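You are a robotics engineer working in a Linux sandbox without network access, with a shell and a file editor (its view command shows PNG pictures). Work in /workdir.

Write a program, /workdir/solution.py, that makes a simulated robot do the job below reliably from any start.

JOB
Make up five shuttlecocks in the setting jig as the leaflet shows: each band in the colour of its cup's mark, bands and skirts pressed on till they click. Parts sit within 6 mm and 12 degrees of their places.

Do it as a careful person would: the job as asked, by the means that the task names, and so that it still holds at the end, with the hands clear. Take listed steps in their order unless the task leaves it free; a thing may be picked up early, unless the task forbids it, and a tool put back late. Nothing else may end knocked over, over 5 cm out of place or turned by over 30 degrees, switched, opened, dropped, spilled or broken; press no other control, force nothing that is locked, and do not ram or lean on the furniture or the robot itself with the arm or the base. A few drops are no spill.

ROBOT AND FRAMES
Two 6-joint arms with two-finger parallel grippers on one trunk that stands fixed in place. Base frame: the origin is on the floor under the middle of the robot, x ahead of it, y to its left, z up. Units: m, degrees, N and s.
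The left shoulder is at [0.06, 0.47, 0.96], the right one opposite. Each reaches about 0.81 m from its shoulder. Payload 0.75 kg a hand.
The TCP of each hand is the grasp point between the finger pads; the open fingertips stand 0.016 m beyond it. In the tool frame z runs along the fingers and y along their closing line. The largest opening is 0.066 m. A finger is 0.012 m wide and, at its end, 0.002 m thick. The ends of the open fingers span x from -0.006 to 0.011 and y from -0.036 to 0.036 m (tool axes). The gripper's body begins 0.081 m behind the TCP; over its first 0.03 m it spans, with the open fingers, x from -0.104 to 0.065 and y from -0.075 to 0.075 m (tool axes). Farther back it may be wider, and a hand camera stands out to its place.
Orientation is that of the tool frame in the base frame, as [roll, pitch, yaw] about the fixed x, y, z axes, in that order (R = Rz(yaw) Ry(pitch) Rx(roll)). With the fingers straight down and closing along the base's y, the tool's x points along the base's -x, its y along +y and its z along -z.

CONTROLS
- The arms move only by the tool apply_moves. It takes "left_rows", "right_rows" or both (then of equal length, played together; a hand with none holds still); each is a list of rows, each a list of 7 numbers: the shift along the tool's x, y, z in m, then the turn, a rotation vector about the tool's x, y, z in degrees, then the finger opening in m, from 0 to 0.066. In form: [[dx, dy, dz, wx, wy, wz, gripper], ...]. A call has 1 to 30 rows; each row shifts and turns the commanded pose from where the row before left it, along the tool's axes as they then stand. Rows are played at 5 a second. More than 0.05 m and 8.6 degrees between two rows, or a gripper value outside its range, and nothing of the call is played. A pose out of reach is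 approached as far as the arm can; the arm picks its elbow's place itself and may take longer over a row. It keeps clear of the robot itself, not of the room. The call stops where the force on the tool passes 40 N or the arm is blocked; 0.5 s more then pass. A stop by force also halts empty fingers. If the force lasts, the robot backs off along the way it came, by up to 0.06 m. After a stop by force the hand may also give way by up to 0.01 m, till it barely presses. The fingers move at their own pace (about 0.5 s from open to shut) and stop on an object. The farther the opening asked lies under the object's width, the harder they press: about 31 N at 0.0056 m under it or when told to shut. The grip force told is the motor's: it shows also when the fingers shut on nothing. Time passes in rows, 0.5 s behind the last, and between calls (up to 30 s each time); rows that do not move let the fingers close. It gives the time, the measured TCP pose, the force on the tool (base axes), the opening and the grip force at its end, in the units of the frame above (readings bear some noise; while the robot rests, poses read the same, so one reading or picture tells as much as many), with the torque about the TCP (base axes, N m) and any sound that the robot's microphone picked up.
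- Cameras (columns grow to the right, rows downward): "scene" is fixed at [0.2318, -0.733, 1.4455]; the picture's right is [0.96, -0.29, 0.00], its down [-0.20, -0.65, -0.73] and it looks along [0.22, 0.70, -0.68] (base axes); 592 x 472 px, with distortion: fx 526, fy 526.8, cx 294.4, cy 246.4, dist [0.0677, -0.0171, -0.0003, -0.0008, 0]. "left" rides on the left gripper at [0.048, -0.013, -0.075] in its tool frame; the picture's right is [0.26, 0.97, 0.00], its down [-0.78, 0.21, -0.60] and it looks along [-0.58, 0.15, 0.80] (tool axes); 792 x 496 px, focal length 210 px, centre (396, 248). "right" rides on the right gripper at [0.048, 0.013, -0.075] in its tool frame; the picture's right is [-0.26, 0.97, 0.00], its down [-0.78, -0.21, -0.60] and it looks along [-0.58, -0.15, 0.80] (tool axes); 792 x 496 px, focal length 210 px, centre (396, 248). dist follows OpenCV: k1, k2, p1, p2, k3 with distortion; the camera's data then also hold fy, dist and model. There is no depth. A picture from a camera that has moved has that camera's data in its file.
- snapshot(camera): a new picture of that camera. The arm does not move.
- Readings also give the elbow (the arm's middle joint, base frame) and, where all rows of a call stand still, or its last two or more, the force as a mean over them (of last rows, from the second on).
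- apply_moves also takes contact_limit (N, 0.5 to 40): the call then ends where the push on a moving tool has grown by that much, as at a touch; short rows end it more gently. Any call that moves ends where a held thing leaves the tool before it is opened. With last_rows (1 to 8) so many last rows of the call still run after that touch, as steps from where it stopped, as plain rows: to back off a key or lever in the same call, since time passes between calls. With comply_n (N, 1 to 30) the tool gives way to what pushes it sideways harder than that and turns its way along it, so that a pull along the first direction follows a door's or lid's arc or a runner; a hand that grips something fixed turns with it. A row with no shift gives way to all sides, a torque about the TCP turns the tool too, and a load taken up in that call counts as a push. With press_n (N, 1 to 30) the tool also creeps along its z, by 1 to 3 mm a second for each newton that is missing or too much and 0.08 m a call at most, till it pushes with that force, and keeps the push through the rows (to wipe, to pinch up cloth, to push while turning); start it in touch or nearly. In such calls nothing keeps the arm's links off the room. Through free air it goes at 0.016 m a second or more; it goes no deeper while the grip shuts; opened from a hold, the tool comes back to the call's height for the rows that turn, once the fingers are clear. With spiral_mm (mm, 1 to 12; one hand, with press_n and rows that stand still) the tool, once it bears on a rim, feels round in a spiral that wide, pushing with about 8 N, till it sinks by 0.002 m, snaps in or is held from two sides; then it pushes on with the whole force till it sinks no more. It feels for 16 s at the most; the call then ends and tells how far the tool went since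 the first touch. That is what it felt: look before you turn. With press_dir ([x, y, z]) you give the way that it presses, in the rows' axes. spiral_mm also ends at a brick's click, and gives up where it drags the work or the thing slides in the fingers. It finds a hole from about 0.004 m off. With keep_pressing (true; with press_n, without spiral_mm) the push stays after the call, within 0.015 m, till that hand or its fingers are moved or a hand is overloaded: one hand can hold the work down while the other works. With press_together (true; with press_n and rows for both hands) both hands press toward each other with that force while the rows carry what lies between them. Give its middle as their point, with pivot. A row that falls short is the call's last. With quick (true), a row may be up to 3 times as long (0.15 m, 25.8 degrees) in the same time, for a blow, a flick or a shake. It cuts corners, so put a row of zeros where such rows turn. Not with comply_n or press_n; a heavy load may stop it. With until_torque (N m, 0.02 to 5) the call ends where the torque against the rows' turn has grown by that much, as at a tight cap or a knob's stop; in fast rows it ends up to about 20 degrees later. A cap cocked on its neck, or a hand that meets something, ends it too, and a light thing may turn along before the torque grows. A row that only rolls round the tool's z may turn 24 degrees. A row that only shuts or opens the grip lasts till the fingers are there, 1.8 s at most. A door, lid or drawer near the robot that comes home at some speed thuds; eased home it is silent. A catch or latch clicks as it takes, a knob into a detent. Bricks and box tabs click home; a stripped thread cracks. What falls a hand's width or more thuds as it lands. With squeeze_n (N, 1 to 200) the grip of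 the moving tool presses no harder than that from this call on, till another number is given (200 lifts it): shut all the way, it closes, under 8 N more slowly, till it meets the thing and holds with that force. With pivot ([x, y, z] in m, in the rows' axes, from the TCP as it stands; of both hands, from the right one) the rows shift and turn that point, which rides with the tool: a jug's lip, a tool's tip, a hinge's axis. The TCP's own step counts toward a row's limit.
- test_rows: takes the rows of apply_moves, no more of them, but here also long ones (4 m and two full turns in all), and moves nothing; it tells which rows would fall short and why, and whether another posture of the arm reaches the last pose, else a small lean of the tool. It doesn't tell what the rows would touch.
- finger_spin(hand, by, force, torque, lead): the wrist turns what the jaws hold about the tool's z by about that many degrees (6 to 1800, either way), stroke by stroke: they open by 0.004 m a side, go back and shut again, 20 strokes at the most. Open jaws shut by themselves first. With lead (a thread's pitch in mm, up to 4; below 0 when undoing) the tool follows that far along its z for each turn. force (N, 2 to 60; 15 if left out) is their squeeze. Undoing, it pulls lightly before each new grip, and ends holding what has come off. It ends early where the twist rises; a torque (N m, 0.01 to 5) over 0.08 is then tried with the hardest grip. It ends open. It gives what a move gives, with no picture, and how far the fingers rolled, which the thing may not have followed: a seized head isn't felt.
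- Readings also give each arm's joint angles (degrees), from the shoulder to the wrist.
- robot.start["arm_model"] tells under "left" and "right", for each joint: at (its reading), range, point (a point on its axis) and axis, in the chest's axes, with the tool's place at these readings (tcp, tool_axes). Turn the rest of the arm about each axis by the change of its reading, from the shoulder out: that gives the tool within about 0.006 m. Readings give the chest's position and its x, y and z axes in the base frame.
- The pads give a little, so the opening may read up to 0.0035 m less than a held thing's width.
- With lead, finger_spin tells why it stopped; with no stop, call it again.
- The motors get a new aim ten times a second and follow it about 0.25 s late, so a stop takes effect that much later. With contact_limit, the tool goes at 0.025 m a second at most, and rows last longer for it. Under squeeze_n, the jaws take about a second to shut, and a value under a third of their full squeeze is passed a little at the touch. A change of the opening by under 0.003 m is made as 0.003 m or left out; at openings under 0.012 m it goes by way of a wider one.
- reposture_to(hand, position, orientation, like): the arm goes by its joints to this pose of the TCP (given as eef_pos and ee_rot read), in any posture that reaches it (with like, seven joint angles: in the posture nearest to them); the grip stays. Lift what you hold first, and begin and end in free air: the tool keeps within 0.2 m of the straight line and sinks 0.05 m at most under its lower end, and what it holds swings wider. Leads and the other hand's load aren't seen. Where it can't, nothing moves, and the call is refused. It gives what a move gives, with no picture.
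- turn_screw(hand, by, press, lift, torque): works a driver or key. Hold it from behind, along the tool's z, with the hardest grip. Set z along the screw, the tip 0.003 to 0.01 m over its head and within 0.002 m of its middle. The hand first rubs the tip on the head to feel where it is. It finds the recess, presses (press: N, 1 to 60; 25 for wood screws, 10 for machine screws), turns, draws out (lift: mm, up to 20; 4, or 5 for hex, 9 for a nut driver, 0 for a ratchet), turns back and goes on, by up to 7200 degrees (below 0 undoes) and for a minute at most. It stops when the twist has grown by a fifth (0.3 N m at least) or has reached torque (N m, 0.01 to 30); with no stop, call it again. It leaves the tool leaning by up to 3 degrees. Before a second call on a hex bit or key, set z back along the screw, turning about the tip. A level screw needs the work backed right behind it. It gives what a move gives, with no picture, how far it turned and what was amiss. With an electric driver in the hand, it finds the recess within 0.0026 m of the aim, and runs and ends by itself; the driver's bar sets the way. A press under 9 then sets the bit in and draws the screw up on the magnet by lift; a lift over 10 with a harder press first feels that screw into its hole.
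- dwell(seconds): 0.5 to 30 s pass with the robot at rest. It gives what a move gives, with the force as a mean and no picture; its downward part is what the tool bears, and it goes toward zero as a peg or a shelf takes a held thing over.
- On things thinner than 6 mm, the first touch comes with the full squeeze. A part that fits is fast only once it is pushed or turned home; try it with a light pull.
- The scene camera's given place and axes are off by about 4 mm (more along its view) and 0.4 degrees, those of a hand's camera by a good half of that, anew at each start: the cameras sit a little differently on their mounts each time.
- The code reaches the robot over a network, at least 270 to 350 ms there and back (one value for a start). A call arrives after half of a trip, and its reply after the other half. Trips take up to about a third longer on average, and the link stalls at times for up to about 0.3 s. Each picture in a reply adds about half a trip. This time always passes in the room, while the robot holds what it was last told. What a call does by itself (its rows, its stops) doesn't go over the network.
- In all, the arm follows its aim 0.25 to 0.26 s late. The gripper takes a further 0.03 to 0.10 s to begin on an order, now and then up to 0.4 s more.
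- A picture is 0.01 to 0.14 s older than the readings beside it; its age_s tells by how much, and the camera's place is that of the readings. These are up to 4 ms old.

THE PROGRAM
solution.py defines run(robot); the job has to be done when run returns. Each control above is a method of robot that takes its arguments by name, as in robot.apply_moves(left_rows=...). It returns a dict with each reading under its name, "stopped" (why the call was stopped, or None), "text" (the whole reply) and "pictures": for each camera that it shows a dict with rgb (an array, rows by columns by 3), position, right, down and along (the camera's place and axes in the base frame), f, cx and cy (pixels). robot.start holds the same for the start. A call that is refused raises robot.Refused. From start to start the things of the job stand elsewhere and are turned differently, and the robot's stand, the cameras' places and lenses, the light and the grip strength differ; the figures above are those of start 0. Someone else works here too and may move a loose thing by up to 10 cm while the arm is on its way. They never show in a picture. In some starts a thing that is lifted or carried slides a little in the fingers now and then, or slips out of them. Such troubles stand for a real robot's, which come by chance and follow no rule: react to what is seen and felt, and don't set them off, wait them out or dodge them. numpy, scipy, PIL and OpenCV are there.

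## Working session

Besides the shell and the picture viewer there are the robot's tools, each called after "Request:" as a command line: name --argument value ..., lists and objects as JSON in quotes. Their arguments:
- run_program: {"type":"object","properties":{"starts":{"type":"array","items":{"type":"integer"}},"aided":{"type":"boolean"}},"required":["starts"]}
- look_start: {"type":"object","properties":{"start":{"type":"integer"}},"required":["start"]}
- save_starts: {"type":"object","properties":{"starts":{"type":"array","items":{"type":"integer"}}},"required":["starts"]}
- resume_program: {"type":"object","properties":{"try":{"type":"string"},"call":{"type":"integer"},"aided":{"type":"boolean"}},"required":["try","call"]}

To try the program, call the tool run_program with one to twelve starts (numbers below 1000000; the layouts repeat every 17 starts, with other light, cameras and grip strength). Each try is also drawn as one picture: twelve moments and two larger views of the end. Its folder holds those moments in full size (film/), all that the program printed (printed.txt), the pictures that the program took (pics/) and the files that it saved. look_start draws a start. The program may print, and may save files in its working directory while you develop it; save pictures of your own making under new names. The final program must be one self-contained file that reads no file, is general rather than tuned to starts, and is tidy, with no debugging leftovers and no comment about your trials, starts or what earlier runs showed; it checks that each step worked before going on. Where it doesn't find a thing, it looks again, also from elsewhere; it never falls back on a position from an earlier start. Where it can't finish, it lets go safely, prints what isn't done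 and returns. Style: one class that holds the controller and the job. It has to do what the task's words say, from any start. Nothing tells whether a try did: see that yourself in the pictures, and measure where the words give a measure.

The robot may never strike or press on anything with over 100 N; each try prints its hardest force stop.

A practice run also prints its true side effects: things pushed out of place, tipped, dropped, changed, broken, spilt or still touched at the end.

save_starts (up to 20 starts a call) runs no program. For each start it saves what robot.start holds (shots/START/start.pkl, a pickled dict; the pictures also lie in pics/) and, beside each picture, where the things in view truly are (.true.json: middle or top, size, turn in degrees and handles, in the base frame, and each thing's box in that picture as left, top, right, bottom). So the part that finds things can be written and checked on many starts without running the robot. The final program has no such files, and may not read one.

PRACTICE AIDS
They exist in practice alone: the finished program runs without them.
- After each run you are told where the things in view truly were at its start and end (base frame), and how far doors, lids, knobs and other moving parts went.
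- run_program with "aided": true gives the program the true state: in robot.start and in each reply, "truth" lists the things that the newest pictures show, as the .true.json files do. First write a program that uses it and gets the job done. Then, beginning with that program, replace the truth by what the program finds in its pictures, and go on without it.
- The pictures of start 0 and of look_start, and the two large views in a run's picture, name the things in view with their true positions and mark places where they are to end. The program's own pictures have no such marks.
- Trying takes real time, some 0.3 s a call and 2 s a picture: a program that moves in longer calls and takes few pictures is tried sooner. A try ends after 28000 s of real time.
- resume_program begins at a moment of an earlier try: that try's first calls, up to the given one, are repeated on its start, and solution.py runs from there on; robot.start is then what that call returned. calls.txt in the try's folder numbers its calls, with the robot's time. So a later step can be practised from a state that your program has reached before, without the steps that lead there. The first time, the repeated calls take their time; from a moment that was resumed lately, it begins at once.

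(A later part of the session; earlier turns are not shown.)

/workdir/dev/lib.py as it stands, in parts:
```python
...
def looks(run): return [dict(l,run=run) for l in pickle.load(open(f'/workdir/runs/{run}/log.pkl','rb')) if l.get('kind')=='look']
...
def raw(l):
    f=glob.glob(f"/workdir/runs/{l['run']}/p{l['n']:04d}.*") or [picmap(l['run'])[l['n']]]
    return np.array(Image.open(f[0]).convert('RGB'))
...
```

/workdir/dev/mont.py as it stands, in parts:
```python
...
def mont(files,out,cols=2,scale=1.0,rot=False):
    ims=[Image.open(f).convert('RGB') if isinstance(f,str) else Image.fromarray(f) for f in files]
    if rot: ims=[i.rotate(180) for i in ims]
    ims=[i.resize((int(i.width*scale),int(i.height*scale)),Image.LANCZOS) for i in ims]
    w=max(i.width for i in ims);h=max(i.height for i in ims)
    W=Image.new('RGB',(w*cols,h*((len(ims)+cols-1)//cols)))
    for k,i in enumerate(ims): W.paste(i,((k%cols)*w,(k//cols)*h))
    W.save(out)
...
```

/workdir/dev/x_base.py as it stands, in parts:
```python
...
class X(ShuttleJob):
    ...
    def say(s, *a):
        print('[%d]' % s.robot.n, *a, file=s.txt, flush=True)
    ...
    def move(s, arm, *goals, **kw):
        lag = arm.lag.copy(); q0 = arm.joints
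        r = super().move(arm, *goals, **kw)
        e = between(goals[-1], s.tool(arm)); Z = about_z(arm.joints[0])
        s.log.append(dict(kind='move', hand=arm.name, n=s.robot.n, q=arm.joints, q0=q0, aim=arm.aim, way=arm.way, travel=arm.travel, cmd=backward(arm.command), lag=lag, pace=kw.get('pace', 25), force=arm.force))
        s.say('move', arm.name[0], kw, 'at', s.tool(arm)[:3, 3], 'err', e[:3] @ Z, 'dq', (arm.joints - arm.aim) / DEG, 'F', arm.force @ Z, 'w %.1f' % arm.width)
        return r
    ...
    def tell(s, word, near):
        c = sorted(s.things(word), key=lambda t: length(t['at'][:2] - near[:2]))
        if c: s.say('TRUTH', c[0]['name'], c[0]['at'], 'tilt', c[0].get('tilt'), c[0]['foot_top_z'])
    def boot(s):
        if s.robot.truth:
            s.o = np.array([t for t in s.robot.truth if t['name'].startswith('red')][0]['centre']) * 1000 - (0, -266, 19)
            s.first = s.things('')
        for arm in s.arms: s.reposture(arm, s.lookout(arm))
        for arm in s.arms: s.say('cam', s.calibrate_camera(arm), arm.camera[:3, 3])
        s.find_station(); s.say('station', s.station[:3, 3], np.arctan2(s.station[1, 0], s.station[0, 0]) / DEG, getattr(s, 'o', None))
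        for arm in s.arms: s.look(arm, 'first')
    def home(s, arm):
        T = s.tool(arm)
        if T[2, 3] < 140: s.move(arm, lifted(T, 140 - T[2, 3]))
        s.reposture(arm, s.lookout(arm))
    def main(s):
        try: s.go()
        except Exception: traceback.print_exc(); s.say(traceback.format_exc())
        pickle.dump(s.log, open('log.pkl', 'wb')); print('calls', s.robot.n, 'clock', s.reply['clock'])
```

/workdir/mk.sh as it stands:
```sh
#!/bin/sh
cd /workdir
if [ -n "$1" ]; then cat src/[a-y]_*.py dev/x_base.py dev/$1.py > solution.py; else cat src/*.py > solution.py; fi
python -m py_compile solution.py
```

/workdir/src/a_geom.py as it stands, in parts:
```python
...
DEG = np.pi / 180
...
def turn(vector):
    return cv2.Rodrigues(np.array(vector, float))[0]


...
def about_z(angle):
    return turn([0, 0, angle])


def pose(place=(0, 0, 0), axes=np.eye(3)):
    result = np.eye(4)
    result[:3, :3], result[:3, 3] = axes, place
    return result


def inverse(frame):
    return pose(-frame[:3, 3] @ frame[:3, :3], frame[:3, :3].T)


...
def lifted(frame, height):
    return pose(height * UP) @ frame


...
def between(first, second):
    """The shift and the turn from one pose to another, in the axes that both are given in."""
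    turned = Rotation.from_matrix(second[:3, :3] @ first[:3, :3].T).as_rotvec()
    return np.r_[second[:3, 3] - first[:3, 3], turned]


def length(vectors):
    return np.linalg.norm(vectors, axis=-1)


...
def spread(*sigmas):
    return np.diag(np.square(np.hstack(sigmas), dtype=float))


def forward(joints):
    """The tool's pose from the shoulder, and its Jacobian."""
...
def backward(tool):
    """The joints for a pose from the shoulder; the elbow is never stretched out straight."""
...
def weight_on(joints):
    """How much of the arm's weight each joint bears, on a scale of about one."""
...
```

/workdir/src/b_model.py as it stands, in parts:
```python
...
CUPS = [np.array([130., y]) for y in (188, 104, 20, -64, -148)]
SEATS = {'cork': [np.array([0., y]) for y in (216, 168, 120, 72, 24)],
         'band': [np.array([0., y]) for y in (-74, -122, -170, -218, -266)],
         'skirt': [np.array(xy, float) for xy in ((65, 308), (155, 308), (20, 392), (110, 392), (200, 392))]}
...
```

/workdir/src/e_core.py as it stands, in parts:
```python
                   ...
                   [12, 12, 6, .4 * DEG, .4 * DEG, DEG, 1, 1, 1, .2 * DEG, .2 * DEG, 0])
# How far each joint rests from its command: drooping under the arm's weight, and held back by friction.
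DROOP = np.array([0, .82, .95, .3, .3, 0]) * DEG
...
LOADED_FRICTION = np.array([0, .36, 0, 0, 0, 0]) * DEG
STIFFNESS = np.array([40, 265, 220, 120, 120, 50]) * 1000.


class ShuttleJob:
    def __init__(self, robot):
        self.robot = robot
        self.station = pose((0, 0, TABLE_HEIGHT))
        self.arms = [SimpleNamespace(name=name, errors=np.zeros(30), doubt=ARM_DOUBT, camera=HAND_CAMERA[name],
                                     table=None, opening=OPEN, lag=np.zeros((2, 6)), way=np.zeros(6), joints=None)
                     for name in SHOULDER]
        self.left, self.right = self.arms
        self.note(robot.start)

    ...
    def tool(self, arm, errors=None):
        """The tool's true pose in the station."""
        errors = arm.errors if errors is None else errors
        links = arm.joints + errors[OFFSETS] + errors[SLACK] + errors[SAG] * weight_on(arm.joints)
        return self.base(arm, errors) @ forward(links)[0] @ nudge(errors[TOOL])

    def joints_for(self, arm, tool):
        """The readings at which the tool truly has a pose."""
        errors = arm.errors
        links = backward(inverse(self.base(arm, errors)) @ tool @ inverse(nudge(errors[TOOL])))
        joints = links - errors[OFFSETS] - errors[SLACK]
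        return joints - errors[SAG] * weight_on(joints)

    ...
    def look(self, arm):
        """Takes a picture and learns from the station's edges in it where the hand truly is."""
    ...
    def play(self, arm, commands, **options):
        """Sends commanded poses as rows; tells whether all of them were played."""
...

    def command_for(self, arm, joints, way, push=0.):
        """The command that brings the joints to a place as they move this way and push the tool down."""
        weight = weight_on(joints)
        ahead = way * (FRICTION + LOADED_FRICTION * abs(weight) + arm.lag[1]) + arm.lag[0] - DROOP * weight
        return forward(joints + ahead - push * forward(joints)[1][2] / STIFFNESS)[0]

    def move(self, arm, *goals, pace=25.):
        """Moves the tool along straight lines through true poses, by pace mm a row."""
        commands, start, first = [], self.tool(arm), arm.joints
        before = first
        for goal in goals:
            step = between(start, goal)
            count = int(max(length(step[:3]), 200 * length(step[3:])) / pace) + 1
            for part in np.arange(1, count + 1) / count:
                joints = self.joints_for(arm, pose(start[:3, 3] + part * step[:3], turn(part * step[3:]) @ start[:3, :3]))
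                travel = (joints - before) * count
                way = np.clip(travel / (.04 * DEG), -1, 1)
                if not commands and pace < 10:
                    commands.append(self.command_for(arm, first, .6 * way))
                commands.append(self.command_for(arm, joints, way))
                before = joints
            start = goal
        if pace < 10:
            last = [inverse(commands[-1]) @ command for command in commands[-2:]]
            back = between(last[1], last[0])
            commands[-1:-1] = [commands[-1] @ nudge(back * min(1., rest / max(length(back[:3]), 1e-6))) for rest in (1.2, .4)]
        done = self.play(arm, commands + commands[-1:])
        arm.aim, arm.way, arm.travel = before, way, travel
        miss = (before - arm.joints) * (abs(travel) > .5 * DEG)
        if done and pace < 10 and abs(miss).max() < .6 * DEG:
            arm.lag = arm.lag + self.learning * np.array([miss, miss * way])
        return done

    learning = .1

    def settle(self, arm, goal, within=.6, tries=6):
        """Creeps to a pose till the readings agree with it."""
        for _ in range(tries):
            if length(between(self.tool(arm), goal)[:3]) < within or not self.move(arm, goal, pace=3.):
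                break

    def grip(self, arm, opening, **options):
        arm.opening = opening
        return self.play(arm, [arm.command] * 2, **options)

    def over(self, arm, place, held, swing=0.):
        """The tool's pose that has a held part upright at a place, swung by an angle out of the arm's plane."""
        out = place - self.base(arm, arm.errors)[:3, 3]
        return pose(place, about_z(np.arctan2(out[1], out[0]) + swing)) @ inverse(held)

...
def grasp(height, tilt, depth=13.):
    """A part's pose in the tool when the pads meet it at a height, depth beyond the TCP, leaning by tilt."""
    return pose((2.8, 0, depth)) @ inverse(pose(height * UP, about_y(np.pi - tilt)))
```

View /workdir/pics/a.png

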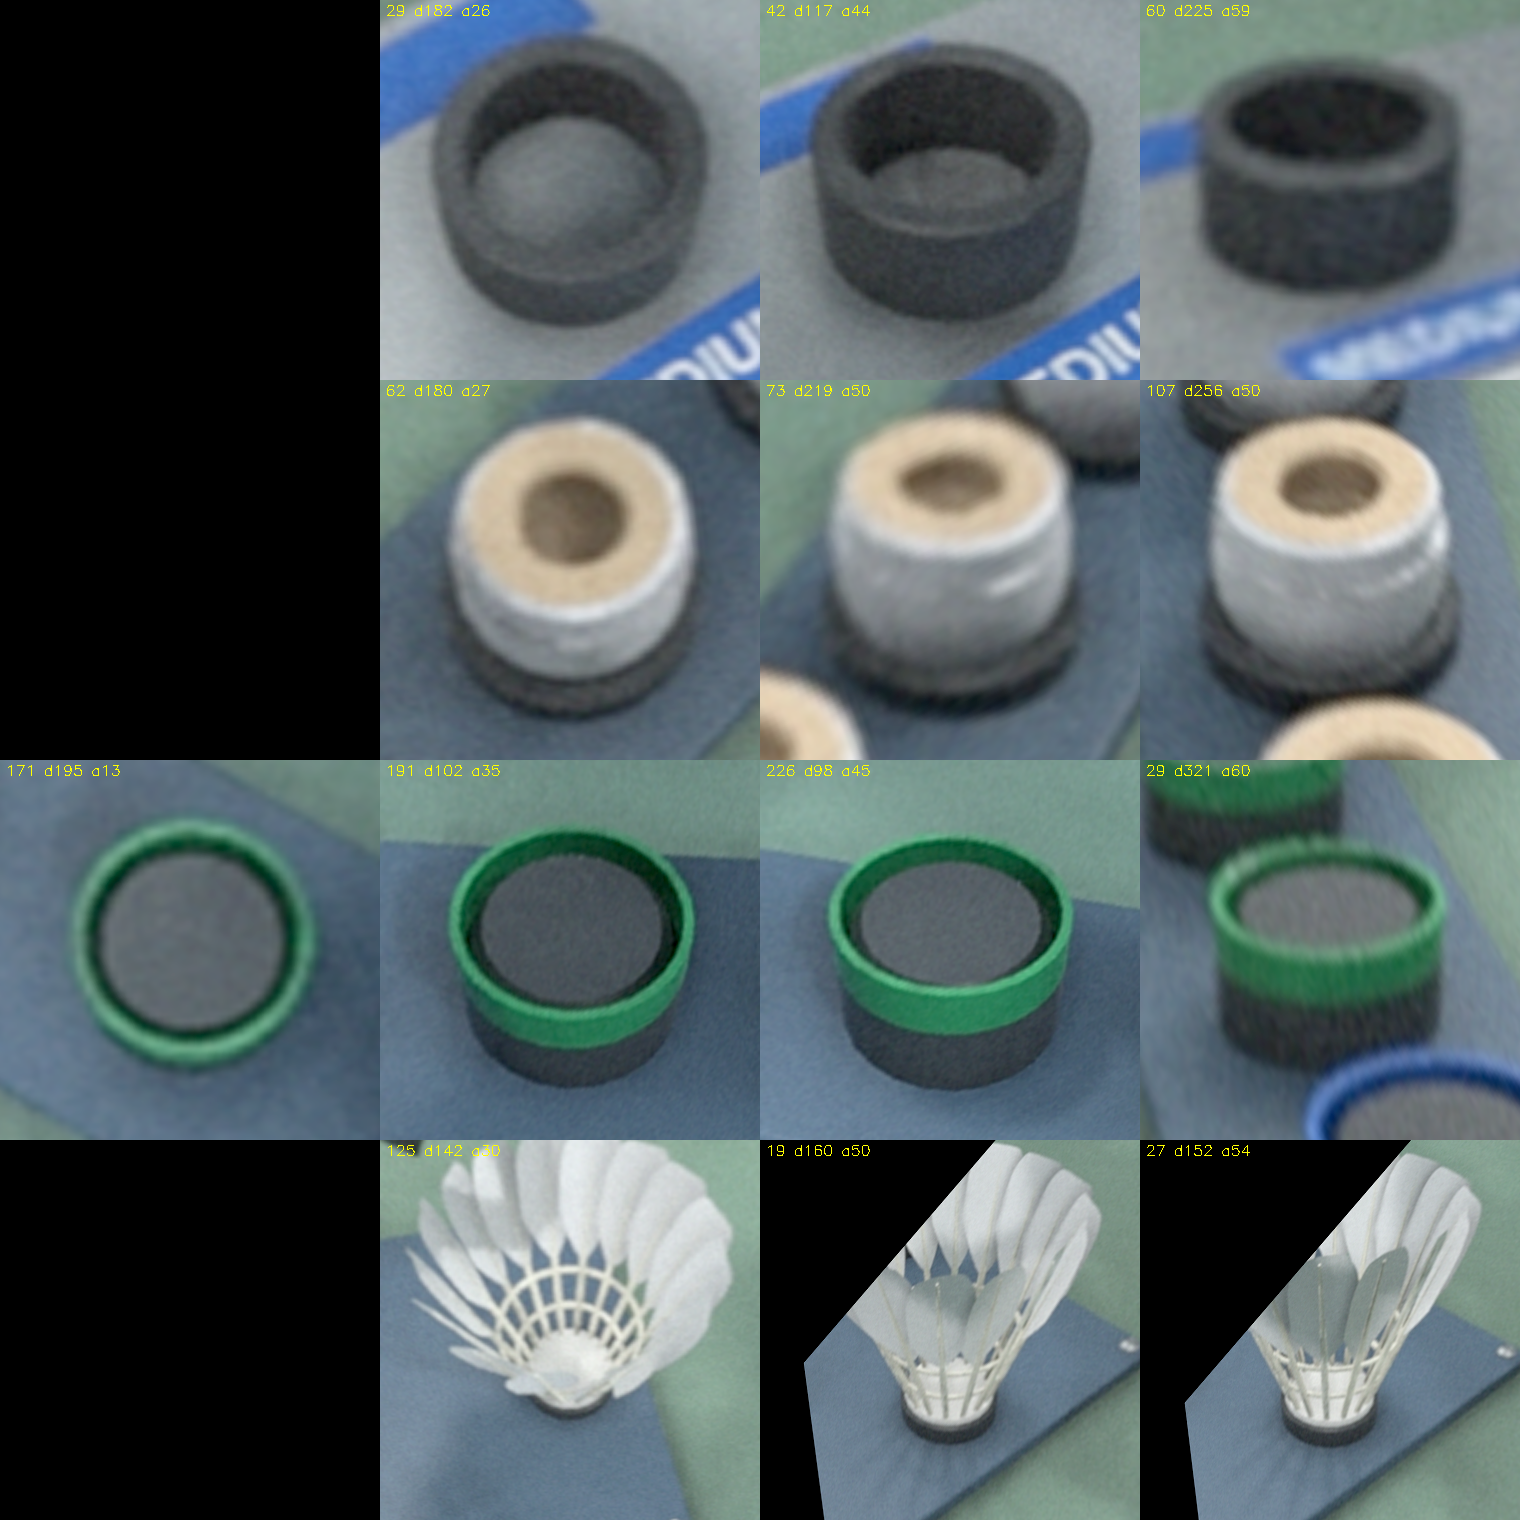

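```bash
cd /workdir && python - <<'E'
s=open('src/e_core.py').read()
a=s.index("# How far each joint rests from its command"); b=s.index("STIFFNESS =")
s=s[:a]+'''# How far a joint's command has to lead it, by: nothing, the weight on it, the way it moves, that way times the weight.
LEAD = np.array([(0, 0, .15, 0), (0, -.82, .33, .36), (0, -.75, .48, 0), (0, -.3, .13, 0), (0, -.1, .22, 0), (0, 0, .17, 0)]) * DEG
LEAD_SIGMA = np.array([(.03, 0, .05, 0), (.2, .2, .15, .15), (.2, .25, .15, .15), (.08, .2, .06, 0), (.08, .15, .08, .05),
                       (.05, 0, .08, 0)]) * DEG
'''+s[b:]
s=s.replace("lag=np.zeros((2, 6)), way=np.zeros(6), joints=None)","lead=LEAD.copy(), way=np.zeros(6), joints=None,\n                                     lead_doubt=np.array([spread(row) for row in LEAD_SIGMA]))")
a=s.index("    def command_for"); b=s.index("    def grip(")
s=s[:a]+'''    def command_for(self, arm, joints, way, push=0.):
        """The command that brings the joints to a place as they move this way and push the tool down."""
        lead = (lead_terms(joints, way) * arm.lead).sum(1)
        return forward(joints + lead - push * forward(joints)[1][2] / STIFFNESS)[0]

    def learn_lead(self, arm, way, moved):
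        """Refines the friction and droop of the joints that have just moved through free air."""
        terms, lead = lead_terms(arm.joints, way), backward(arm.command) - arm.joints
        for joint in np.flatnonzero(moved):
            doubt = arm.lead_doubt[joint] + spread(LEAD_SIGMA[joint] * .06)
            scatter = terms[joint] @ doubt @ terms[joint] + (.12 * DEG) ** 2
            surprise = np.clip(lead[joint] - terms[joint] @ arm.lead[joint], -2 * scatter ** .5, 2 * scatter ** .5)
            gain = doubt @ terms[joint] / scatter
            arm.lead[joint] += gain * surprise
            arm.lead_doubt[joint] = doubt - np.outer(gain, gain) * scatter

    def take_up(self, arm, way, push=0.):
        """Commands that wind the joints up against their friction without moving them yet."""
        start, end = backward(arm.command), backward(self.command_for(arm, arm.joints, way * (0, .7, .6, 0, .3, 0), push))
        count = int(length(between(arm.command, forward(end)[0])[:3]) / 2.5) + 1
        return [forward(joints)[0] for joints in np.linspace(start, end, count + 1)[1:]]

    def move(self, arm, *goals, pace=30., free=True):
        """Moves the tool along straight lines through true poses, slowly near them and by pace mm a row between."""
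        path, start = [arm.joints], self.tool(arm)
        ways = []
        for goal in goals:
            step = between(start, goal)
            span, gone = max(length(step[:3]), 220 * length(step[3:]), 1e-3), 0.
            while gone < span:
                stride = min(pace, 1 + gone + 6 * (goal is not goals[0]), .5 + .5 * (span - gone) + 6 * (goal is not goals[-1]))
                stride = min(stride, span - gone) + 1e-9
                gone += stride
                part = step * gone / span
                path.append(self.joints_for(arm, pose(start[:3, 3] + part[:3], turn(part[3:]) @ start[:3, :3])))
                rate = (path[-1] - path[-2]) / stride * span
                ways.append(np.sign(rate) * (abs(rate) > STILL))
            start = goal
        commands = self.take_up(arm, ways[0]) + [self.command_for(arm, *stage) for stage in zip(path[1:], ways)]
        done = self.play(arm, commands + commands[-1:])
        arm.aim, arm.way, arm.travel = path[-1], ways[-1], rate
        if done and free:
            self.learn_lead(arm, ways[-1], abs(rate) > .5 * DEG)
        return done

    def settle(self, arm, goal, within=.5, tries=8):
        """Creeps to a pose till the readings agree with it."""
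        for _ in range(tries):
            if length(between(self.tool(arm), goal)[:3] * (1, 1, .5)) < within or not self.move(arm, goal, pace=1.5):
                break

    def push_step(self, arm, goal, push):
        joints = self.joints_for(arm, goal)
        way = np.sign(joints - arm.joints) * (abs(joints - arm.joints) > 2 * STILL)
        end = backward(self.command_for(arm, joints, way, push))
        count = int(length(between(arm.command, forward(end)[0])[:3]) / 1.5) + 1
        commands = [forward(joints)[0] for joints in np.linspace(backward(arm.command), end, count + 1)[1:]]
        return self.play(arm, commands + 2 * commands[-1:])

'''+s[b:]
s=s.replace("STIFFNESS =","STILL = np.array([.03, .03, .04, .1, .07, .3]) * DEG\nSTIFFNESS =")
s=s.replace("class ShuttleJob:",'''def lead_terms(joints, way):
    weight = weight_on(joints)
    return np.c_[np.ones(6), weight, way, way * abs(weight)]


class ShuttleJob:''')
open('src/e_core.py','w').write(s)
s=open('dev/x_base.py').read()
s=s.replace("arm.lag.copy()","arm.lead.copy()")
s=s.replace("    def main(s):",'''    def push_step(s, arm, goal, push):
        r = super().push_step(arm, goal, push); Z = about_z(arm.joints[0])
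        s.say('push', push, 'at', s.tool(arm)[:3, 3], 'err', between(goal, s.tool(arm))[:3] @ Z, 'F', arm.force @ Z, 'w %.1f' % arm.width)
        return r
    def tilt_for(s, arm, height, *places):
        for t in range(0, 60):
            if all(s.joints_for(arm, s.over(arm, p + (0, 0, dz), grasp(height, t * DEG)))[2] > 28 * DEG for p in places for dz in (0, 90)): return t * DEG
    def go_to(s, arm, T, above, z=125):
        T0 = s.tool(arm)
        assert s.joints_for(arm, T)[4] > 15 * DEG
        s.move(arm, lifted(T0, max(0, z - T0[2, 3])), lifted(T, z - T[2, 3]), lifted(T, above))
    def main(s):''')
open('dev/x_base.py','w').write(s)
E
cat > dev/x3.py <<'E'
class X1(X):
    def pick(s, arm, kind, at, held, opening, above, **kw):
        T = s.over(arm, at, held); arm.opening = opening; arm.held = None
        s.go_to(arm, T, above + 8); s.look(arm, kind + ' above')
        s.settle(arm, lifted(T, above)); s.move(arm, T, pace=2); s.look(arm, kind + ' around')
        s.grip(arm, 0, **kw)
        now = s.tool(arm); h = inverse(now) @ T @ held; h[1, 3] = 0; arm.held = h
        s.look(arm, kind + ' gripped'); s.tell(kind, at)
        s.move(arm, lifted(T, 15), pace=3); s.look(arm, kind + ' lifted'); s.tell(kind, at); s.say('expect', (s.tool(arm) @ h)[:3, 3])
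    def put(s, arm, kind, at, above, touch, force, opening, z=125):
        T = s.over(arm, at, arm.held)
        s.go_to(arm, T, above + 8, z); s.look(arm, kind + ' over'); s.tell(kind, at); s.say('expect', (s.tool(arm) @ arm.held)[:3, 3])
        s.settle(arm, lifted(T, above)); s.look(arm, kind + ' hover')
        s.move(arm, lifted(T, touch), pace=1.5, free=False); s.look(arm, kind + ' touch'); s.tell(kind, at)
        push = 0
        while push < force:
            h = (s.tool(arm) - T)[2, 3]
            ok = s.push_step(arm, lifted(T, h - 1.2), push)
            click = 'click' in s.reply['text']
            if (s.tool(arm) - T)[2, 3] > h - .7 or h < -3: push += 3
            if click or push % 9 == 0: s.look(arm, kind + ' pressing'); s.tell(kind, at)
            if click or not ok: break
        if force: s.push_step(arm, s.tool(arm), 0)
        s.grip(arm, opening); s.move(arm, lifted(s.tool(arm), 25), pace=3); s.look(arm, kind + ' left'); s.tell(kind, at); s.tell('cork', at)
        arm.held = None
    def go(s):
        s.boot()
        L, R = s.arms
        for arm, cork, band, cup in ((R, 4, 2, 4), (L, 0, 0, 0)):
            a, b = np.r_[SEATS['cork'][cork], 6], np.r_[CUPS[cup], 6.1]
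            s.pick(arm, 'cork', a, grasp(20.5, s.tilt_for(arm, 20, a, b)), 38, 9, squeeze_n=200); s.put(arm, 'cork', b, 16, 1, 6, 34)
            a, b = np.r_[SEATS['band'][band], 16], np.r_[CUPS[cup], 23]
            s.pick(arm, 'band', a, grasp(3.8, s.tilt_for(arm, 4, a, b)), 38, 9); s.put(arm, 'band', b, 9, 5, 30, 36)
            if arm is R: s.home(R)
        a, b = np.r_[SEATS['skirt'][0], 7], np.r_[CUPS[0], 24]
        s.pick(L, 'skirt', a, grasp(66, s.tilt_for(L, 66, a, b), 4), 66, 16, squeeze_n=12); s.put(L, 'skirt', b, 9, 4, 30, 66, 170)
        s.home(L); s.say(L.lead / DEG, R.lead / DEG)
def run(robot): X1(robot).main()
E
./mk.sh x3
```

```text
(no output)
```

Request:
run_program --starts '[1]' --aided true

```text
start 1: the program ran to its end; ended at 438 s after 213 calls; force stops 0; side effects: none; picture: runs/012_start1/film.png
truly, at the start (base frame, m): blank cork middle [0.335, 0.166, 0.757], turned -90.0 degrees; setting cone middle [0.592, -0.209, 0.775], turned -96.0 degrees; blank cork middle [0.335, 0.118, 0.757], turned -90.0 degrees; setting cone middle [0.392, -0.291, 0.775], turned -61.0 degrees; blank cork middle [0.335, 0.07, 0.757], turned -90.0 degrees; setting cone middle [0.563, -0.405, 0.775], turned 138.0 degrees; blank cork middle [0.335, 0.022, 0.757], turned -90.0 degrees; setting cone middle [0.585, -0.108, 0.775], turned 31.0 degrees; blank cork middle [0.335, -0.026, 0.757], turned -90.0 degrees; setting cone middle [0.622, -0.308, 0.775], turned -14.0 degrees; green speed band middle [0.335, -0.22, 0.759], turned 90.0 degrees; glued skirt middle [0.4, 0.258, 0.781], turned 90.0 degrees; blue speed band middle [0.335, -0.124, 0.759], turned 90.0 degrees; glued skirt middle [0.49, 0.258, 0.781], turned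 90.0 degrees; red speed band middle [0.335, -0.316, 0.759], turned 90.0 degrees; glued skirt middle [0.355, 0.342, 0.781], turned 90.0 degrees
truly, at the end (base frame, m): setting cone middle [0.592, -0.209, 0.775], turned -96.0 degrees; blank cork middle [0.335, 0.118, 0.757], turned -90.0 degrees; setting cone middle [0.392, -0.291, 0.775], turned -61.0 degrees; blank cork middle [0.335, 0.07, 0.757], turned -90.0 degrees; setting cone middle [0.563, -0.405, 0.775], turned 138.0 degrees; blank cork middle [0.335, 0.022, 0.757], turned -90.0 degrees; setting cone middle [0.585, -0.108, 0.775], turned 31.0 degrees; blank cork middle [0.465, -0.198, 0.759], turned -114.0 degrees; setting cone middle [0.622, -0.308, 0.775], turned -14.0 degrees; green speed band middle [0.465, -0.198, 0.768], turned 81.0 degrees; glued skirt middle [0.465, 0.138, 0.799], turned 93.0 degrees; blue speed band middle [0.465, 0.138, 0.768], turned 124.0 degrees; glued skirt middle [0.49, 0.258, 0.781], turned 90.0 degrees; red speed band middle [0.335, -0.316, 0.759], turned 90.0 degrees; glued skirt middle [0.355, 0.342, 0.781], turned 90.0 degrees; blue speed band middle [0.335, -0.268, 0.759], turned 90.0 degrees
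calls 213 clock 438.1
```

```bash
cd /workdir && cat > lg.sh <<'E'
#!/bin/sh
sed -e 's/ dq \[[^]]*\]//' -e 's/ sd \[[^]]*\]//' -e 's/  */ /g' -e 's/\[ /[/g' -e "s/{[^}]*} //" /workdir/runs/$1/log.txt
E
chmod +x lg.sh; ./lg.sh 012_start1 | awk '{ if ($2=="move" && prev=="move") {n++; last=$0} else { if (n>0) print "  (+" n ") " last; n=0; print }; prev=$2 }' | cut -c1-190
```

```text
[3] cam True [48.52 -13.88 -72.68]
[4] cam True [45.66 12.29 -72.91]
[7] station [336. -44. 740.] 0.0 [335. -50. 740.]
[8] look l first innov [-3.25 4.68 2.42] [0.24 -0.17 -2.07] 143 0.38
[9] look r first innov [7.63 10.48 6.72] [1.35 -3.26 0.51] 192 0.47
[10] move r at [1.31 25.03 56.44] err [-1.23 -0.59 -0.06] F [1.1 -0.6 4.2] w 38.1
[11] look r cork above innov [1.08 -1.78 -1.01] [0.28 -0.15 0.05] 214 0.57
[12] move r at [2.59 25.86 49.55] err [0.16 -1.22 1.05] F [2.68 -0.31 4.3 ] w 38.1
  (+8) [20] move r at [2.17 26.28 37.07] err [0.29 -0.64 -2.43] F [2.18 0.67 2.5 ] w 38.1
[21] look r cork around innov [0.22 0.02 -0.01] [-0.01 -0.01 0.07] 181 0.51
[22] grip r 0 w 23.9 33.6 at [2.57 26.36 37.26] F [-7.74 0.07 6.7 ]
[23] look r cork gripped innov [-0.13 -0.03 -0.02] [-0.03 0.03 -0.01] 162 0.46
[23] TRUTH blank cork [1. 23. 18.] tilt 3 [0.745, 0.77]
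[24] move r at [2.01 26.89 53.76] err [0.71 -0.19 -0.74] F [-0.96 -0.73 -5.3 ] w 23.9
[25] look r cork lifted innov [-0.12 -0.31 0.2 ] [-0.07 -0. -0.09] 184 0.51
[25] TRUTH blank cork [1. 24. 34.] tilt 3 [0.762, 0.787]
[25] expect [0.44 23.71 22.68]
[26] move r at [133.37 -145.14 60.8 ] err [1.03 0.41 -0.56] F [0.17 -0.11 3.2 ] w 23.9
[27] look r cork over innov [-2.57 -0.21 -0.92] [-0.06 0.24 -0.04] 160 0.46
[27] TRUTH blank cork [129. -149. 40.] tilt 2 [0.768, 0.792]
[27] expect [128.49 -148.82 28.63]
[28] move r at [132.36 -147.41 51.8 ] err [-1.06 -0.92 -1.56] F [-7.93 -0.72 3.3 ] w 23.9
  (+2) [30] move r at [132.69 -145.61 53.17] err [0.21 0.4 -0.19] F [2.97 -0.07 3. ] w 23.9
[31] look r cork hover innov [0.3 -0.06 0.19] [-0.05 -0.06 -0.06] 157 0.47
[32] move r at [134.26 -145.18 48.01] err [1.75 -0.12 9.65] F [-12.95 0.61 17.3 ] w 23.9
[33] look r cork touch innov [-0.5 0.4 -0.02] [0.01 0.06 -0.01] 156 0.49
[33] TRUTH blank cork [131. -147. 28.] tilt 3 [0.756, 0.781]
[34] push 0 at [132.94 -146.16 46.85] err [0.12 -0.2 0.06] F [10.71 1.63 -2.2 ] w 23.9
[35] look r cork pressing innov [0.23 -0.18 0.08] [-0.08 -0.05 0. ] 153 0.48
[35] TRUTH blank cork [131. -148. 27.] tilt 3 [0.755, 0.779]
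[36] push 0 at [133.25 -146.17 46.94] err [0.36 -0.38 1.22] F [-1.05 -0.5 3.2 ] w 23.9
[37] push 3 at [132.15 -146.05 43.59] err [-0.48 0.33 -2.15] F [-4.19 0.03 3.8 ] w 23.9
[38] push 3 at [132.26 -146.24 40.39] err [-0.5 0.12 -2.01] F [-2.83 0.45 4.7 ] w 23.9
[39] push 3 at [132.37 -146.24 39.89] err [-0.4 0.04 0.71] F [-6.99 -0.75 9. ] w 23.9
[40] push 0 at [132.27 -145.73 39.8 ] err [0.19 0.48 -0.1 ] F [-2.94 -0.08 -1.9 ] w 23.9
[41] grip r 34 w 33.8 0.1 at [131.87 -146.13 39.88] F [-4.97 -0.77 -0.4 ]
[42] move r at [133.13 -145.43 68.27] err [1.44 -0.12 3.39] F [-0.11 -0.53 -6. ] w 33.8
[43] look r cork left innov [0.15 -0.2 0.16] [-0.02 -0.03 0. ] 141 0.40
[43] TRUTH blank cork [130. -148. 20.] tilt 1 [0.748, 0.771]
[43] TRUTH blank cork [130. -148. 20.] tilt 1 [0.748, 0.771]
[44] move r at [3.38 -168.25 49.75] err [0.89 -0.92 -0.05] F [1.54 0.23 4.1 ] w 37.8
[45] look r band above innov [0. 0. -0.] [0. -0. -0.] 104 0.21
[46] move r at [2.08 -168.31 41.72] err [-0.12 -0.11 -0.08] F [2.86 -0.54 4.7 ] w 37.8
  (+1) [47] move r at [2.22 -167.7 32.69] err [0.39 0.26 -0.11] F [-5.05 0.35 3.4 ] w 37.8
[48] look r band around innov [0. -0. -0.] [0. 0. 0.] 89 0.17
[49] grip r 0 w 25.7 33.1 at [2.9 -167.48 32.57] F [-8.26 -0.54 4.5 ]
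[50] look r band gripped innov [0. 0. -0.] [0. -0. -0.] 90 0.18
[50] TRUTH green speed band [0. -169. 19.] tilt 0 [0.756, 0.762]
[51] move r at [2.55 -167.5 47.51] err [0.76 0.19 -0.29] F [-1.28 0.07 -6.5 ] w 25.7
[52] look r band lifted innov [0. -0. 0.] [-0. -0. -0.] 99 0.20
[52] TRUTH green speed band [0. -169. 34.] tilt 0 [0.771, 0.777]
[52] expect [-0.35 -170.06 30.95]
[53] move r at [133.47 -146.93 57.65] err [-0.35 -1.03 1.08] F [3.61 -1.07 3.1 ] w 25.7
[54] look r band over innov [-0.2 -0.13 -0.37] [-0.02 0.06 -0.05] 152 0.46
[54] TRUTH green speed band [131. -149. 44.] tilt 0 [0.781, 0.787]
[54] expect [130.23 -149.23 40.7 ]
[55] move r at [134.79 -146.83 48.68] err [0.8 -1.67 0.12] F [-3.75 0.32 1.8 ] w 25.7
  (+6) [61] move r at [133.05 -146.28 48.44] err [-0.34 -0.24 -0.13] F [-10.15 1. 2.5 ] w 25.7
[62] look r band hover innov [-0.07 0.08 0.31] [0. 0. 0.03] 148 0.47
[63] move r at [132.56 -146.42 43.3 ] err [-0.83 -0.09 -1.27] F [-9.35 -0.13 2.6 ] w 25.7
[64] look r band touch innov [0.07 0.02 -0.18] [-0.03 0.02 -0.03] 141 0.46
[64] TRUTH green speed band [130. -148. 30.] tilt 0 [0.767, 0.772]
[65] push 0 at [133. -146.09 42.78] err [-0.28 -0.06 0.82] F [-14.15 -0.66 5.6 ] w 25.7
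[66] push 3 at [133.12 -146.3 42.78] err [-0.3 -0.3 1.2] F [-5.24 -0.83 9.4 ] w 25.7
[67] push 6 at [133.12 -146.3 42.68] err [-0.3 -0.3 1.1] F [-11.98 -0.31 13.6 ] w 25.7
[68] look r band pressing innov [0.04 0.17 -0.14] [-0.02 0.01 0.02] 142 0.46
[68] TRUTH green speed band [130. -148. 29.] tilt 0 [0.766, 0.772]
[69] push 9 at [133.37 -146.2 42.47] err [-0.03 -0.36 1.08] F [-10.37 -0.79 15.4 ] w 25.7
[70] TEXT ['heard: snap']
[70] push 12 at [133.08 -146.4 41.17] err [-0.39 -0.36 -0.1 ] F [1.97 -0.11 20.8 ] w 25.7
[71] push 12 at [133.07 -146.3 41.17] err [-0.33 -0.28 1.2 ] F [-3.49 -0.56 20.7 ] w 25.7
[72] push 15 at [133.19 -146.31 40.97] err [-0.24 -0.35 1.01] F [-4.27 0.44 23.7 ] w 25.7
[73] look r band pressing innov [-0.07 0.27 -0.02] [0.01 0.02 0.02] 142 0.46
[73] TRUTH green speed band [130. -148. 28.] tilt 0 [0.765, 0.771]
[74] push 18 at [133.35 -146.49 40.09] err [-0.21 -0.6 0.33] F [2.86 -0.94 23.8 ] w 25.7
[75] look r band pressing innov [-0.03 0.46 -0.11] [0.02 0.01 0.08] 142 0.46
[75] TRUTH green speed band [130. -148. 28.] tilt 0 [0.765, 0.771]
[76] push 18 at [133.17 -146.27 40.01] err [-0.24 -0.31 1.2 ] F [-8.65 -0.38 24.9 ] w 25.7
[77] push 21 at [133.26 -146.26 39.9 ] err [-0.16 -0.35 1.09] F [-4.35 -0.59 29.3 ] w 25.7
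[78] push 24 at [133.26 -146.26 39.9 ] err [-0.16 -0.35 1.2 ] F [-5.93 -0.26 28.8 ] w 25.7
[79] look r band pressing innov [0.03 0.28 -0.05] [-0. -0. 0.03] 140 0.45
[79] TRUTH green speed band [130. -148. 28.] tilt 0 [0.765, 0.771]
[80] push 27 at [133.21 -146.25 39.98] err [-0.2 -0.31 1.31] F [-11.48 -0.31 32.1 ] w 25.7
[82] push 0 at [132.89 -145.43 39.47] err [0.19 0.86 -0.51] F [3.77 0.25 -0.4 ] w 25.7
[83] grip r 36 w 35.7 0.0 at [132.89 -145.33 39.57] F [5.44 0.23 -1.8 ]
[84] move r at [133.12 -145.47 64.66] err [0.11 -0.25 0.09] F [0.67 0.28 -7.2 ] w 35.7
[85] look r band left innov [0.02 -0.59 0.54] [-0.08 -0.01 -0.04] 127 0.37
[85] TRUTH green speed band [130. -148. 28.] tilt 0 [0.765, 0.771]
[85] TRUTH blank cork [130. -148. 19.] tilt 0 [0.748, 0.771]
[86] move r at [133.52 -146.25 140.18] err [-0.13 -0.33 0.18] F [0.36 -0.72 -6. ] w 35.7
  (+1) [88] move l at [1.35 213.73 56.82] err [-0.21 -0.48 0.32] F [2.51 -0.65 4.1 ] w 38.1
[89] look l cork above innov [-0.35 -0.29 -1.76] [-0.33 -0.1 -0.16] 111 0.25
[90] move l at [3.48 213.92 48.19] err [1.08 1.22 -0.31] F [-9.9 -0.2 2.2] w 38.1
  (+8) [98] move l at [1.36 214.2 39.47] err [-0.56 -0.16 -0.03] F [2.62 -0.08 3.4 ] w 38.1
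[99] look l cork around innov [0. 0. 0.] [-0. 0. 0.] 97 0.21
[100] grip l 0 w 22.6 33.1 at [1.25 214.31 39.27] F [3.41 -0.25 3.5 ]
[101] look l cork gripped innov [0. 0. 0.] [0. 0. 0.] 90 0.20
[101] TRUTH blank cork [0. 216. 18.] tilt 0 [0.746, 0.769]
[102] move l at [2.6 214.35 54.62] err [0.17 0.86 0.12] F [-1.06 0.02 -6.5 ] w 22.6
[103] look l cork lifted innov [0. -0. 0.] [0. 0. 0.] 99 0.22
[103] TRUTH blank cork [1. 216. 33.] tilt 0 [0.761, 0.784]
[103] expect [1.11 215.98 21.35]
[104] move l at [133.13 186.95 63.85] err [0.98 1.2 0.48] F [2.33 -0.16 3.4 ] w 22.6
[105] look l cork over innov [0.2 0.25 0.22] [0.22 0.04 0.1 ] 199 0.53
[105] TRUTH blank cork [132. 189. 43.] tilt 0 [0.771, 0.794]
[105] expect [131.97 188.38 30.79]
[106] move l at [132.19 186.97 55.36] err [0.25 0.63 -0.02] F [2.23 0.28 3.3 ] w 22.6
  (+7) [113] move l at [132.98 186.67 55.35] err [1.05 0.89 -0.02] F [-9.56 0.31 1.6 ] w 22.6
[114] look l cork hover innov [-0.25 0.08 0.19] [-0.05 0.03 -0.03] 189 0.51
[115] move l at [131.19 186.68 41.11] err [-0.34 -0.24 0.73] F [2.18 0.5 4.8 ] w 22.6
[116] look l cork touch innov [0.18 0.07 0.12] [0. -0.05 -0.02] 188 0.52
[116] TRUTH blank cork [130. 188. 20.] tilt 0 [0.748, 0.771]
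[117] push 0 at [131.56 186.52 41.21] err [0.04 -0.13 1.19] F [-12.93 -0. 5.1 ] w 22.6
[118] push 3 at [131.65 186.52 41.1 ] err [0.12 -0.07 1.1 ] F [9.93 -0.13 5. ] w 22.6
[119] push 0 at [131.35 186.62 41.2 ] err [-0.3 -0.11 0.1 ] F [-6.44 0.28 -1.3 ] w 22.6
[120] grip l 34 w 33.5 0.1 at [131.16 186.82 41.2 ] F [-5.14 0.44 -1.2 ]
[121] move l at [131.04 186.93 65.13] err [-0.16 0.02 -1.07] F [0.75 -0.29 -6.9 ] w 33.5
[122] look l cork left innov [0.1 0.12 -0.03] [0.02 0. 0.05] 152 0.42
[122] TRUTH blank cork [130. 188. 20.] tilt 0 [0.748, 0.771]
[122] TRUTH blank cork [130. 188. 20.] tilt 0 [0.748, 0.771]
[123] move l at [-1.06 -71.59 49.18] err [-0.36 0.05 -0.72] F [4.41 -0.72 3.2 ] w 37.5
[124] look l band above innov [1. 0.66 0.02] [-0.12 -0.16 0.1 ] 102 0.56
[125] move l at [-0.41 -72.66 41.29] err [0.89 0.19 -0.61] F [-12.47 -0.29 2.5 ] w 37.5
  (+7) [132] move l at [-0.16 -72.08 33.97] err [0.46 0.65 1.06] F [-13.05 -0.34 3.3 ] w 37.5
[133] look l band around innov [0.1 -0.11 0.16] [0.02 -0.01 -0.02] 80 0.50
[134] grip l 0 w 26.0 33.2 at [-0.01 -72.01 33.82] F [-18.7 0.09 3.6 ]
[135] look l band gripped innov [0.01 -0.03 -0.01] [-0. 0.02 -0. ] 80 0.53
[135] TRUTH blue speed band [1. -74. 19.] tilt 0 [0.756, 0.762]
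[136] move l at [-1.35 -71.63 48.11] err [-0.45 -0.23 0.21] F [-0.13 -0.27 -5.5 ] w 26.0
[137] look l band lifted innov [0.12 0.14 0.05] [0.01 -0.04 0.04] 94 0.54
[137] TRUTH blue speed band [0. -73. 33.] tilt 0 [0.77, 0.776]
[137] expect [-0.43 -73.23 30.33]
[139] move l at [129.19 190.08 56.57] err [-0.13 1.13 -1.25] F [2.55 -0.75 4.8 ] w 26.0
[140] look l band over innov [-0.49 -0. -0.12] [0.14 0.08 0.01] 162 0.46
[140] TRUTH blue speed band [130. 189. 41.] tilt 0 [0.778, 0.784]
[140] expect [130.21 189.39 38.63]
[141] move l at [127.48 188.66 48.27] err [-0.55 -1.05 -1.55] F [0.77 0.64 4.3 ] w 26.0
  (+2) [143] move l at [128.69 188.78 50.07] err [0.31 -0.19 0.25] F [12.15 -0.77 -5.7 ] w 26.0
[144] look l band hover innov [-0.13 0.15 -0.03] [0.04 0.02 0.02] 157 0.46
[145] move l at [128.66 189.14 45.94] err [0.06 0.07 0.12] F [-3.5 0.49 3.4 ] w 26.0
[146] look l band touch innov [-0.14 -0.26 -0. ] [0. 0.02 -0.01] 151 0.45
[146] TRUTH blue speed band [130. 188. 31.] tilt 0 [0.768, 0.774]
[147] push 0 at [128.04 189.45 44.22] err [-0.62 -0.08 -0.5 ] F [-6.98 -0.17 3.6 ] w 26.0
[148] look l band pressing innov [0.09 -0.01 -0. ] [0.03 -0.02 0.02] 154 0.46
[148] TRUTH blue speed band [130. 188. 29.] tilt 0 [0.766, 0.772]
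[149] push 0 at [128.41 189.32 44.23] err [-0.25 0.05 1.2 ] F [-7.44 -0.54 5. ] w 26.0
[150] push 3 at [129. 189.21 44.03] err [0.28 0.35 1. ] F [-3.86 -0.19 8.6 ] w 26.0
[151] push 6 at [129.11 189.22 43.83] err [0.36 0.42 1. ] F [-3.38 -0.44 14.6 ] w 26.0
[152] look l band pressing innov [-0.16 -0.12 0.04] [0. 0.02 0.03] 156 0.46
[152] TRUTH blue speed band [131. 188. 29.] tilt 0 [0.766, 0.772]
[153] push 9 at [128.94 189.22 43.74] err [0.22 0.31 1.1 ] F [-0.1 0.44 17. ] w 26.0
[154] TEXT ['heard: snap']
[154] push 12 at [128.76 189.63 42.74] err [-0.18 0.51 0.2 ] F [-4.07 0.55 19.3 ] w 26.0
[155] push 12 at [128.96 189.33 42.74] err [0.17 0.4 1.2 ] F [-11.91 -0.44 19.8 ] w 26.0
[156] push 15 at [128.96 189.53 42.64] err [0.04 0.56 1.1 ] F [-1.12 0.89 21.2 ] w 26.0
[157] look l band pressing innov [-0.09 -0.43 -0.03] [0. 0.02 -0.02] 156 0.46
[157] TRUTH blue speed band [130. 188. 28.] tilt 0 [0.765, 0.771]
[158] push 18 at [128.59 189.32 42.51] err [-0.12 0.17 1.1 ] F [-2.14 -0.07 24.4 ] w 26.0
[159] push 21 at [128.69 189.32 42.41] err [-0.04 0.23 1.1 ] F [1.14 0.03 26.8 ] w 26.0
[160] push 24 at [128.69 189.52 42.31] err [-0.16 0.39 1.1 ] F [-7.4 -0.11 31.1 ] w 26.0
[161] look l band pressing innov [-0.02 -0.24 0.05] [0.03 0.01 -0.03] 161 0.48
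[161] TRUTH blue speed band [130. 188. 28.] tilt 0 [0.765, 0.771]
[162] push 27 at [128.58 189.4 42.34] err [-0.17 0.22 1.2 ] F [0.67 0.29 32.8 ] w 26.0
[164] push 0 at [128.28 189. 42.54] err [0.03 -0.5 0.2 ] F [-3.21 -0.82 1.1 ] w 26.0
[165] grip l 36 w 36.0 0.1 at [127.79 188.6 42.55] F [-1.31 -0.3 -0.3 ]
[166] move l at [128.17 187.99 67.34] err [0.68 -0.23 -0.21] F [-0.7 0.07 -6.4 ] w 36.0
[167] look l band left innov [0.31 0.6 -0.15] [0.14 -0.07 0.09] 170 0.52
[167] TRUTH blue speed band [130. 188. 28.] tilt 0 [0.765, 0.771]
[167] TRUTH blank cork [130. 188. 20.] tilt 0 [0.748, 0.771]
[168] move l at [68.07 307.07 102.04] err [0.3 0.83 1.04] F [1.35 0.48 5.2 ] w 66.0
[169] look l skirt above innov [0.11 0.14 -0.23] [-0.01 -0.06 -0.1 ] 114 0.32
[170] move l at [66.26 306.78 93.24] err [-1.09 -0.38 0.24] F [2.7 0.39 3.7 ] w 66.0
  (+6) [176] move l at [66.81 307.01 76.66] err [-0.74 0.11 -0.34] F [2.37 -0.4 3.2 ] w 66.0
[177] look l skirt around innov [0.04 0. -0.11] [-0.03 -0.04 -0.03] 92 0.25
[178] grip l 0 w 60.1 9.9 at [65.95 307.69 75.55] F [-5.1 0.25 5. ]
[179] look l skirt gripped innov [0. 0. 0.] [0. -0. -0.] 89 0.23
[179] TRUTH glued skirt [65. 308. 41.] tilt 0 [0.747, 0.815]
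[180] move l at [68.95 306.54 91.74] err [1.33 0.85 -0.26] F [0.01 0.36 -6.7 ] w 60.1
[181] look l skirt lifted innov [0.01 0.04 -0.07] [-0.03 0.02 0.05] 99 0.27
[181] TRUTH glued skirt [68. 307. 57.] tilt 0 [0.763, 0.831]
[181] expect [68.64 307.03 23.12]
[182] move l at [131.62 188.98 110.57] err [-0.33 1.54 1.02] F [2.36 0.11 4. ] w 60.1
[183] look l skirt over innov [-0.2 -0.08 0.04] [-0.05 -0.01 0.05] 155 0.48
[183] TRUTH glued skirt [130. 190. 76.] tilt 0 [0.783, 0.85]
[183] expect [130.48 189.39 42.06]
[184] move l at [130.86 187.39 100.92] err [0.08 -0.18 -0.63] F [-0.24 0.45 4.5 ] w 60.1
[185] look l skirt hover innov [-0.07 0.29 0.09] [0.07 -0.02 0.03] 144 0.44
[186] move l at [131.54 187.59 96.09] err [0.48 0.41 -0.46] F [-0.38 0.46 3.9 ] w 60.1
[187] look l skirt touch innov [-0.09 -0.17 0.06] [0. 0.01 0.01] 138 0.42
[187] TRUTH glued skirt [130. 188. 62.] tilt 0 [0.768, 0.836]
[188] push 0 at [131.29 187.63 95.15] err [0.26 0.28 0.2 ] F [13.59 0.92 -3.7 ] w 59.8
[189] look l skirt pressing innov [0.01 0.04 0.12] [-0.01 -0.04 -0.02] 137 0.42
[189] TRUTH glued skirt [130. 188. 61.] tilt 0 [0.767, 0.835]
[190] push 0 at [131.5 187.54 94.44] err [0.49 0.34 0.4 ] F [-4.98 -0.07 5.1 ] w 59.8
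[191] look l skirt pressing innov [-0.02 -0.06 0.07] [-0.03 -0.03 -0.03] 137 0.42
[191] TRUTH glued skirt [131. 188. 60.] tilt 0 [0.767, 0.834]
[192] push 0 at [132.36 186.51 94.39] err [1.81 0.09 1.09] F [-4.75 0.12 4.7 ] w 59.8
[193] push 3 at [131.96 186.71 94. ] err [1.37 -0.01 0.81] F [15.85 0.06 -0.5 ] w 59.8
[194] push 6 at [129.55 188.69 93.69] err [-1.75 0. 0.89] F [-2.19 -0.63 4.7 ] w 59.5
[195] look l skirt pressing innov [0. 0.1 0.03] [0.01 -0.05 -0.01] 136 0.41
[195] TRUTH glued skirt [129. 189. 61.] tilt 1 [0.766, 0.835]
[196] push 9 at [128.96 188.99 85.11] err [-2.4 -0.14 -7.41] F [-2.81 -0.36 6.3 ] w 58.0
[197] look l skirt pressing innov [0.01 -0.04 -0.06] [0.04 -0.02 -0.05] 118 0.35
[197] TRUTH glued skirt [129. 189. 60.] tilt 1 [0.766, 0.835]
[198] push 9 at [128.32 189.54 79.27] err [-3.24 -0.13 -4.59] F [8.99 -0.4 6.3 ] w 57.0
[199] push 12 at [127.95 189.96 66.96] err [-3.8 -0.04 -11.12] F [-9.22 0.21 6.6 ] w 54.2
[200] push 15 at [124.77 193.07 54.65] err [-8.23 0.37 -11.11] F [0.96 -0.38 4.5 ] w 48.7
[201] look l skirt pressing innov [-0.2 0. 0.3] [-0.01 0.05 -0.03] 84 0.25
[201] TRUTH glued skirt [128. 190. 61.] tilt 3 [0.764, 0.837]
[202] push 18 at [126.44 191.1 39.92] err [-5.68 -0.1 -13.8 ] F [-2.5 -0.1 10.6] w 41.8
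[203] TEXT ['heard: snap']
[203] push 21 at [129.33 188.6 37.83] err [-1.86 -0.21 -0.89] F [-4.02 0.33 26.4 ] w 41.5
[204] push 24 at [129.73 188.5 37.83] err [-1.49 -0.04 1.2 ] F [-11.45 -0.84 37.3 ] w 41.5
[205] look l skirt pressing innov [-0.32 -0.26 0.33] [-0. 0.09 -0.02] 88 0.26
[205] TRUTH glued skirt [130. 188. 59.] tilt 1 [0.765, 0.833]
[206] push 27 at [129.47 188.51 38.02] err [-1.71 -0.19 1.1 ] F [-4.51 1.1 38.5 ] w 41.5
[208] push 0 at [128.78 188.42 39.72] err [-0.47 -0.51 1.69] F [1.98 -0.06 0.3 ] w 41.5
[209] grip l 66 w 65.7 0.1 at [129.78 187.82 39.71] F [4.61 -0.11 -0.6 ]
[210] move l at [130.24 187.68 64.88] err [0.45 0.18 0.16] F [1.29 -0.63 -6.3 ] w 65.7
[211] look l skirt left innov [0.26 0.29 -0.12] [0.05 -0.07 0.01] 93 0.31
[211] TRUTH glued skirt [130. 188. 59.] tilt 0 [0.766, 0.833]
[211] TRUTH blank cork [130. 188. 20.] tilt 0 [0.748, 0.771]
[212] move l at [130.8 187.67 140.58] err [0.19 0.08 0.58] F [-0.66 0.49 -6.4 ] w 65.7
[213] [[0. 0. 0.15 0. ]
 [-0.14 -0.74 0.37 0.39]
 [0.02 -0.82 0.41 -0. ]
 [0. -0.3 0.13 0. ]
 [-0.01 -0.19 0.15 -0.03]
 [0.03 0. 0.25 0. ]] [[0. 0. 0.15 0. ]
 [-0.13 -0.77 0.36 0.41]
 [0.05 -0.83 0.39 -0.07]
 [0. -0.3 0.13 0. ]
 [-0.08 -0.07 0.1 -0. ]
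 [0. 0. 0.17 0. ]]
```

```bash
cd /workdir
cat > dev/show.py <<'E'
from lib import *
run=sys.argv[1];ns=[int(a) for a in sys.argv[2:]]
L={l['n']:l for l in looks(run)};ims=[]
for n in ns:
    a=raw(L.get(n,dict(run=run,n=n)));a=np.ascontiguousarray((255*(a/255)**.7).astype(np.uint8)[:400,96:696][::-1,::-1]);cv2.putText(a,'%d %s'%(n,L.get(n,{}).get('tag','')),(5,15),0,.5,(255,255,0));ims.append(a)
mont(ims,'/workdir/pics/a.png',3 if len(ims)>4 else 2,.85 if len(ims)>4 else 1.2)
E
cd dev && python show.py 012_start1 31 48 62 99 114 177 185 205 211
```

```text
(no output)
```

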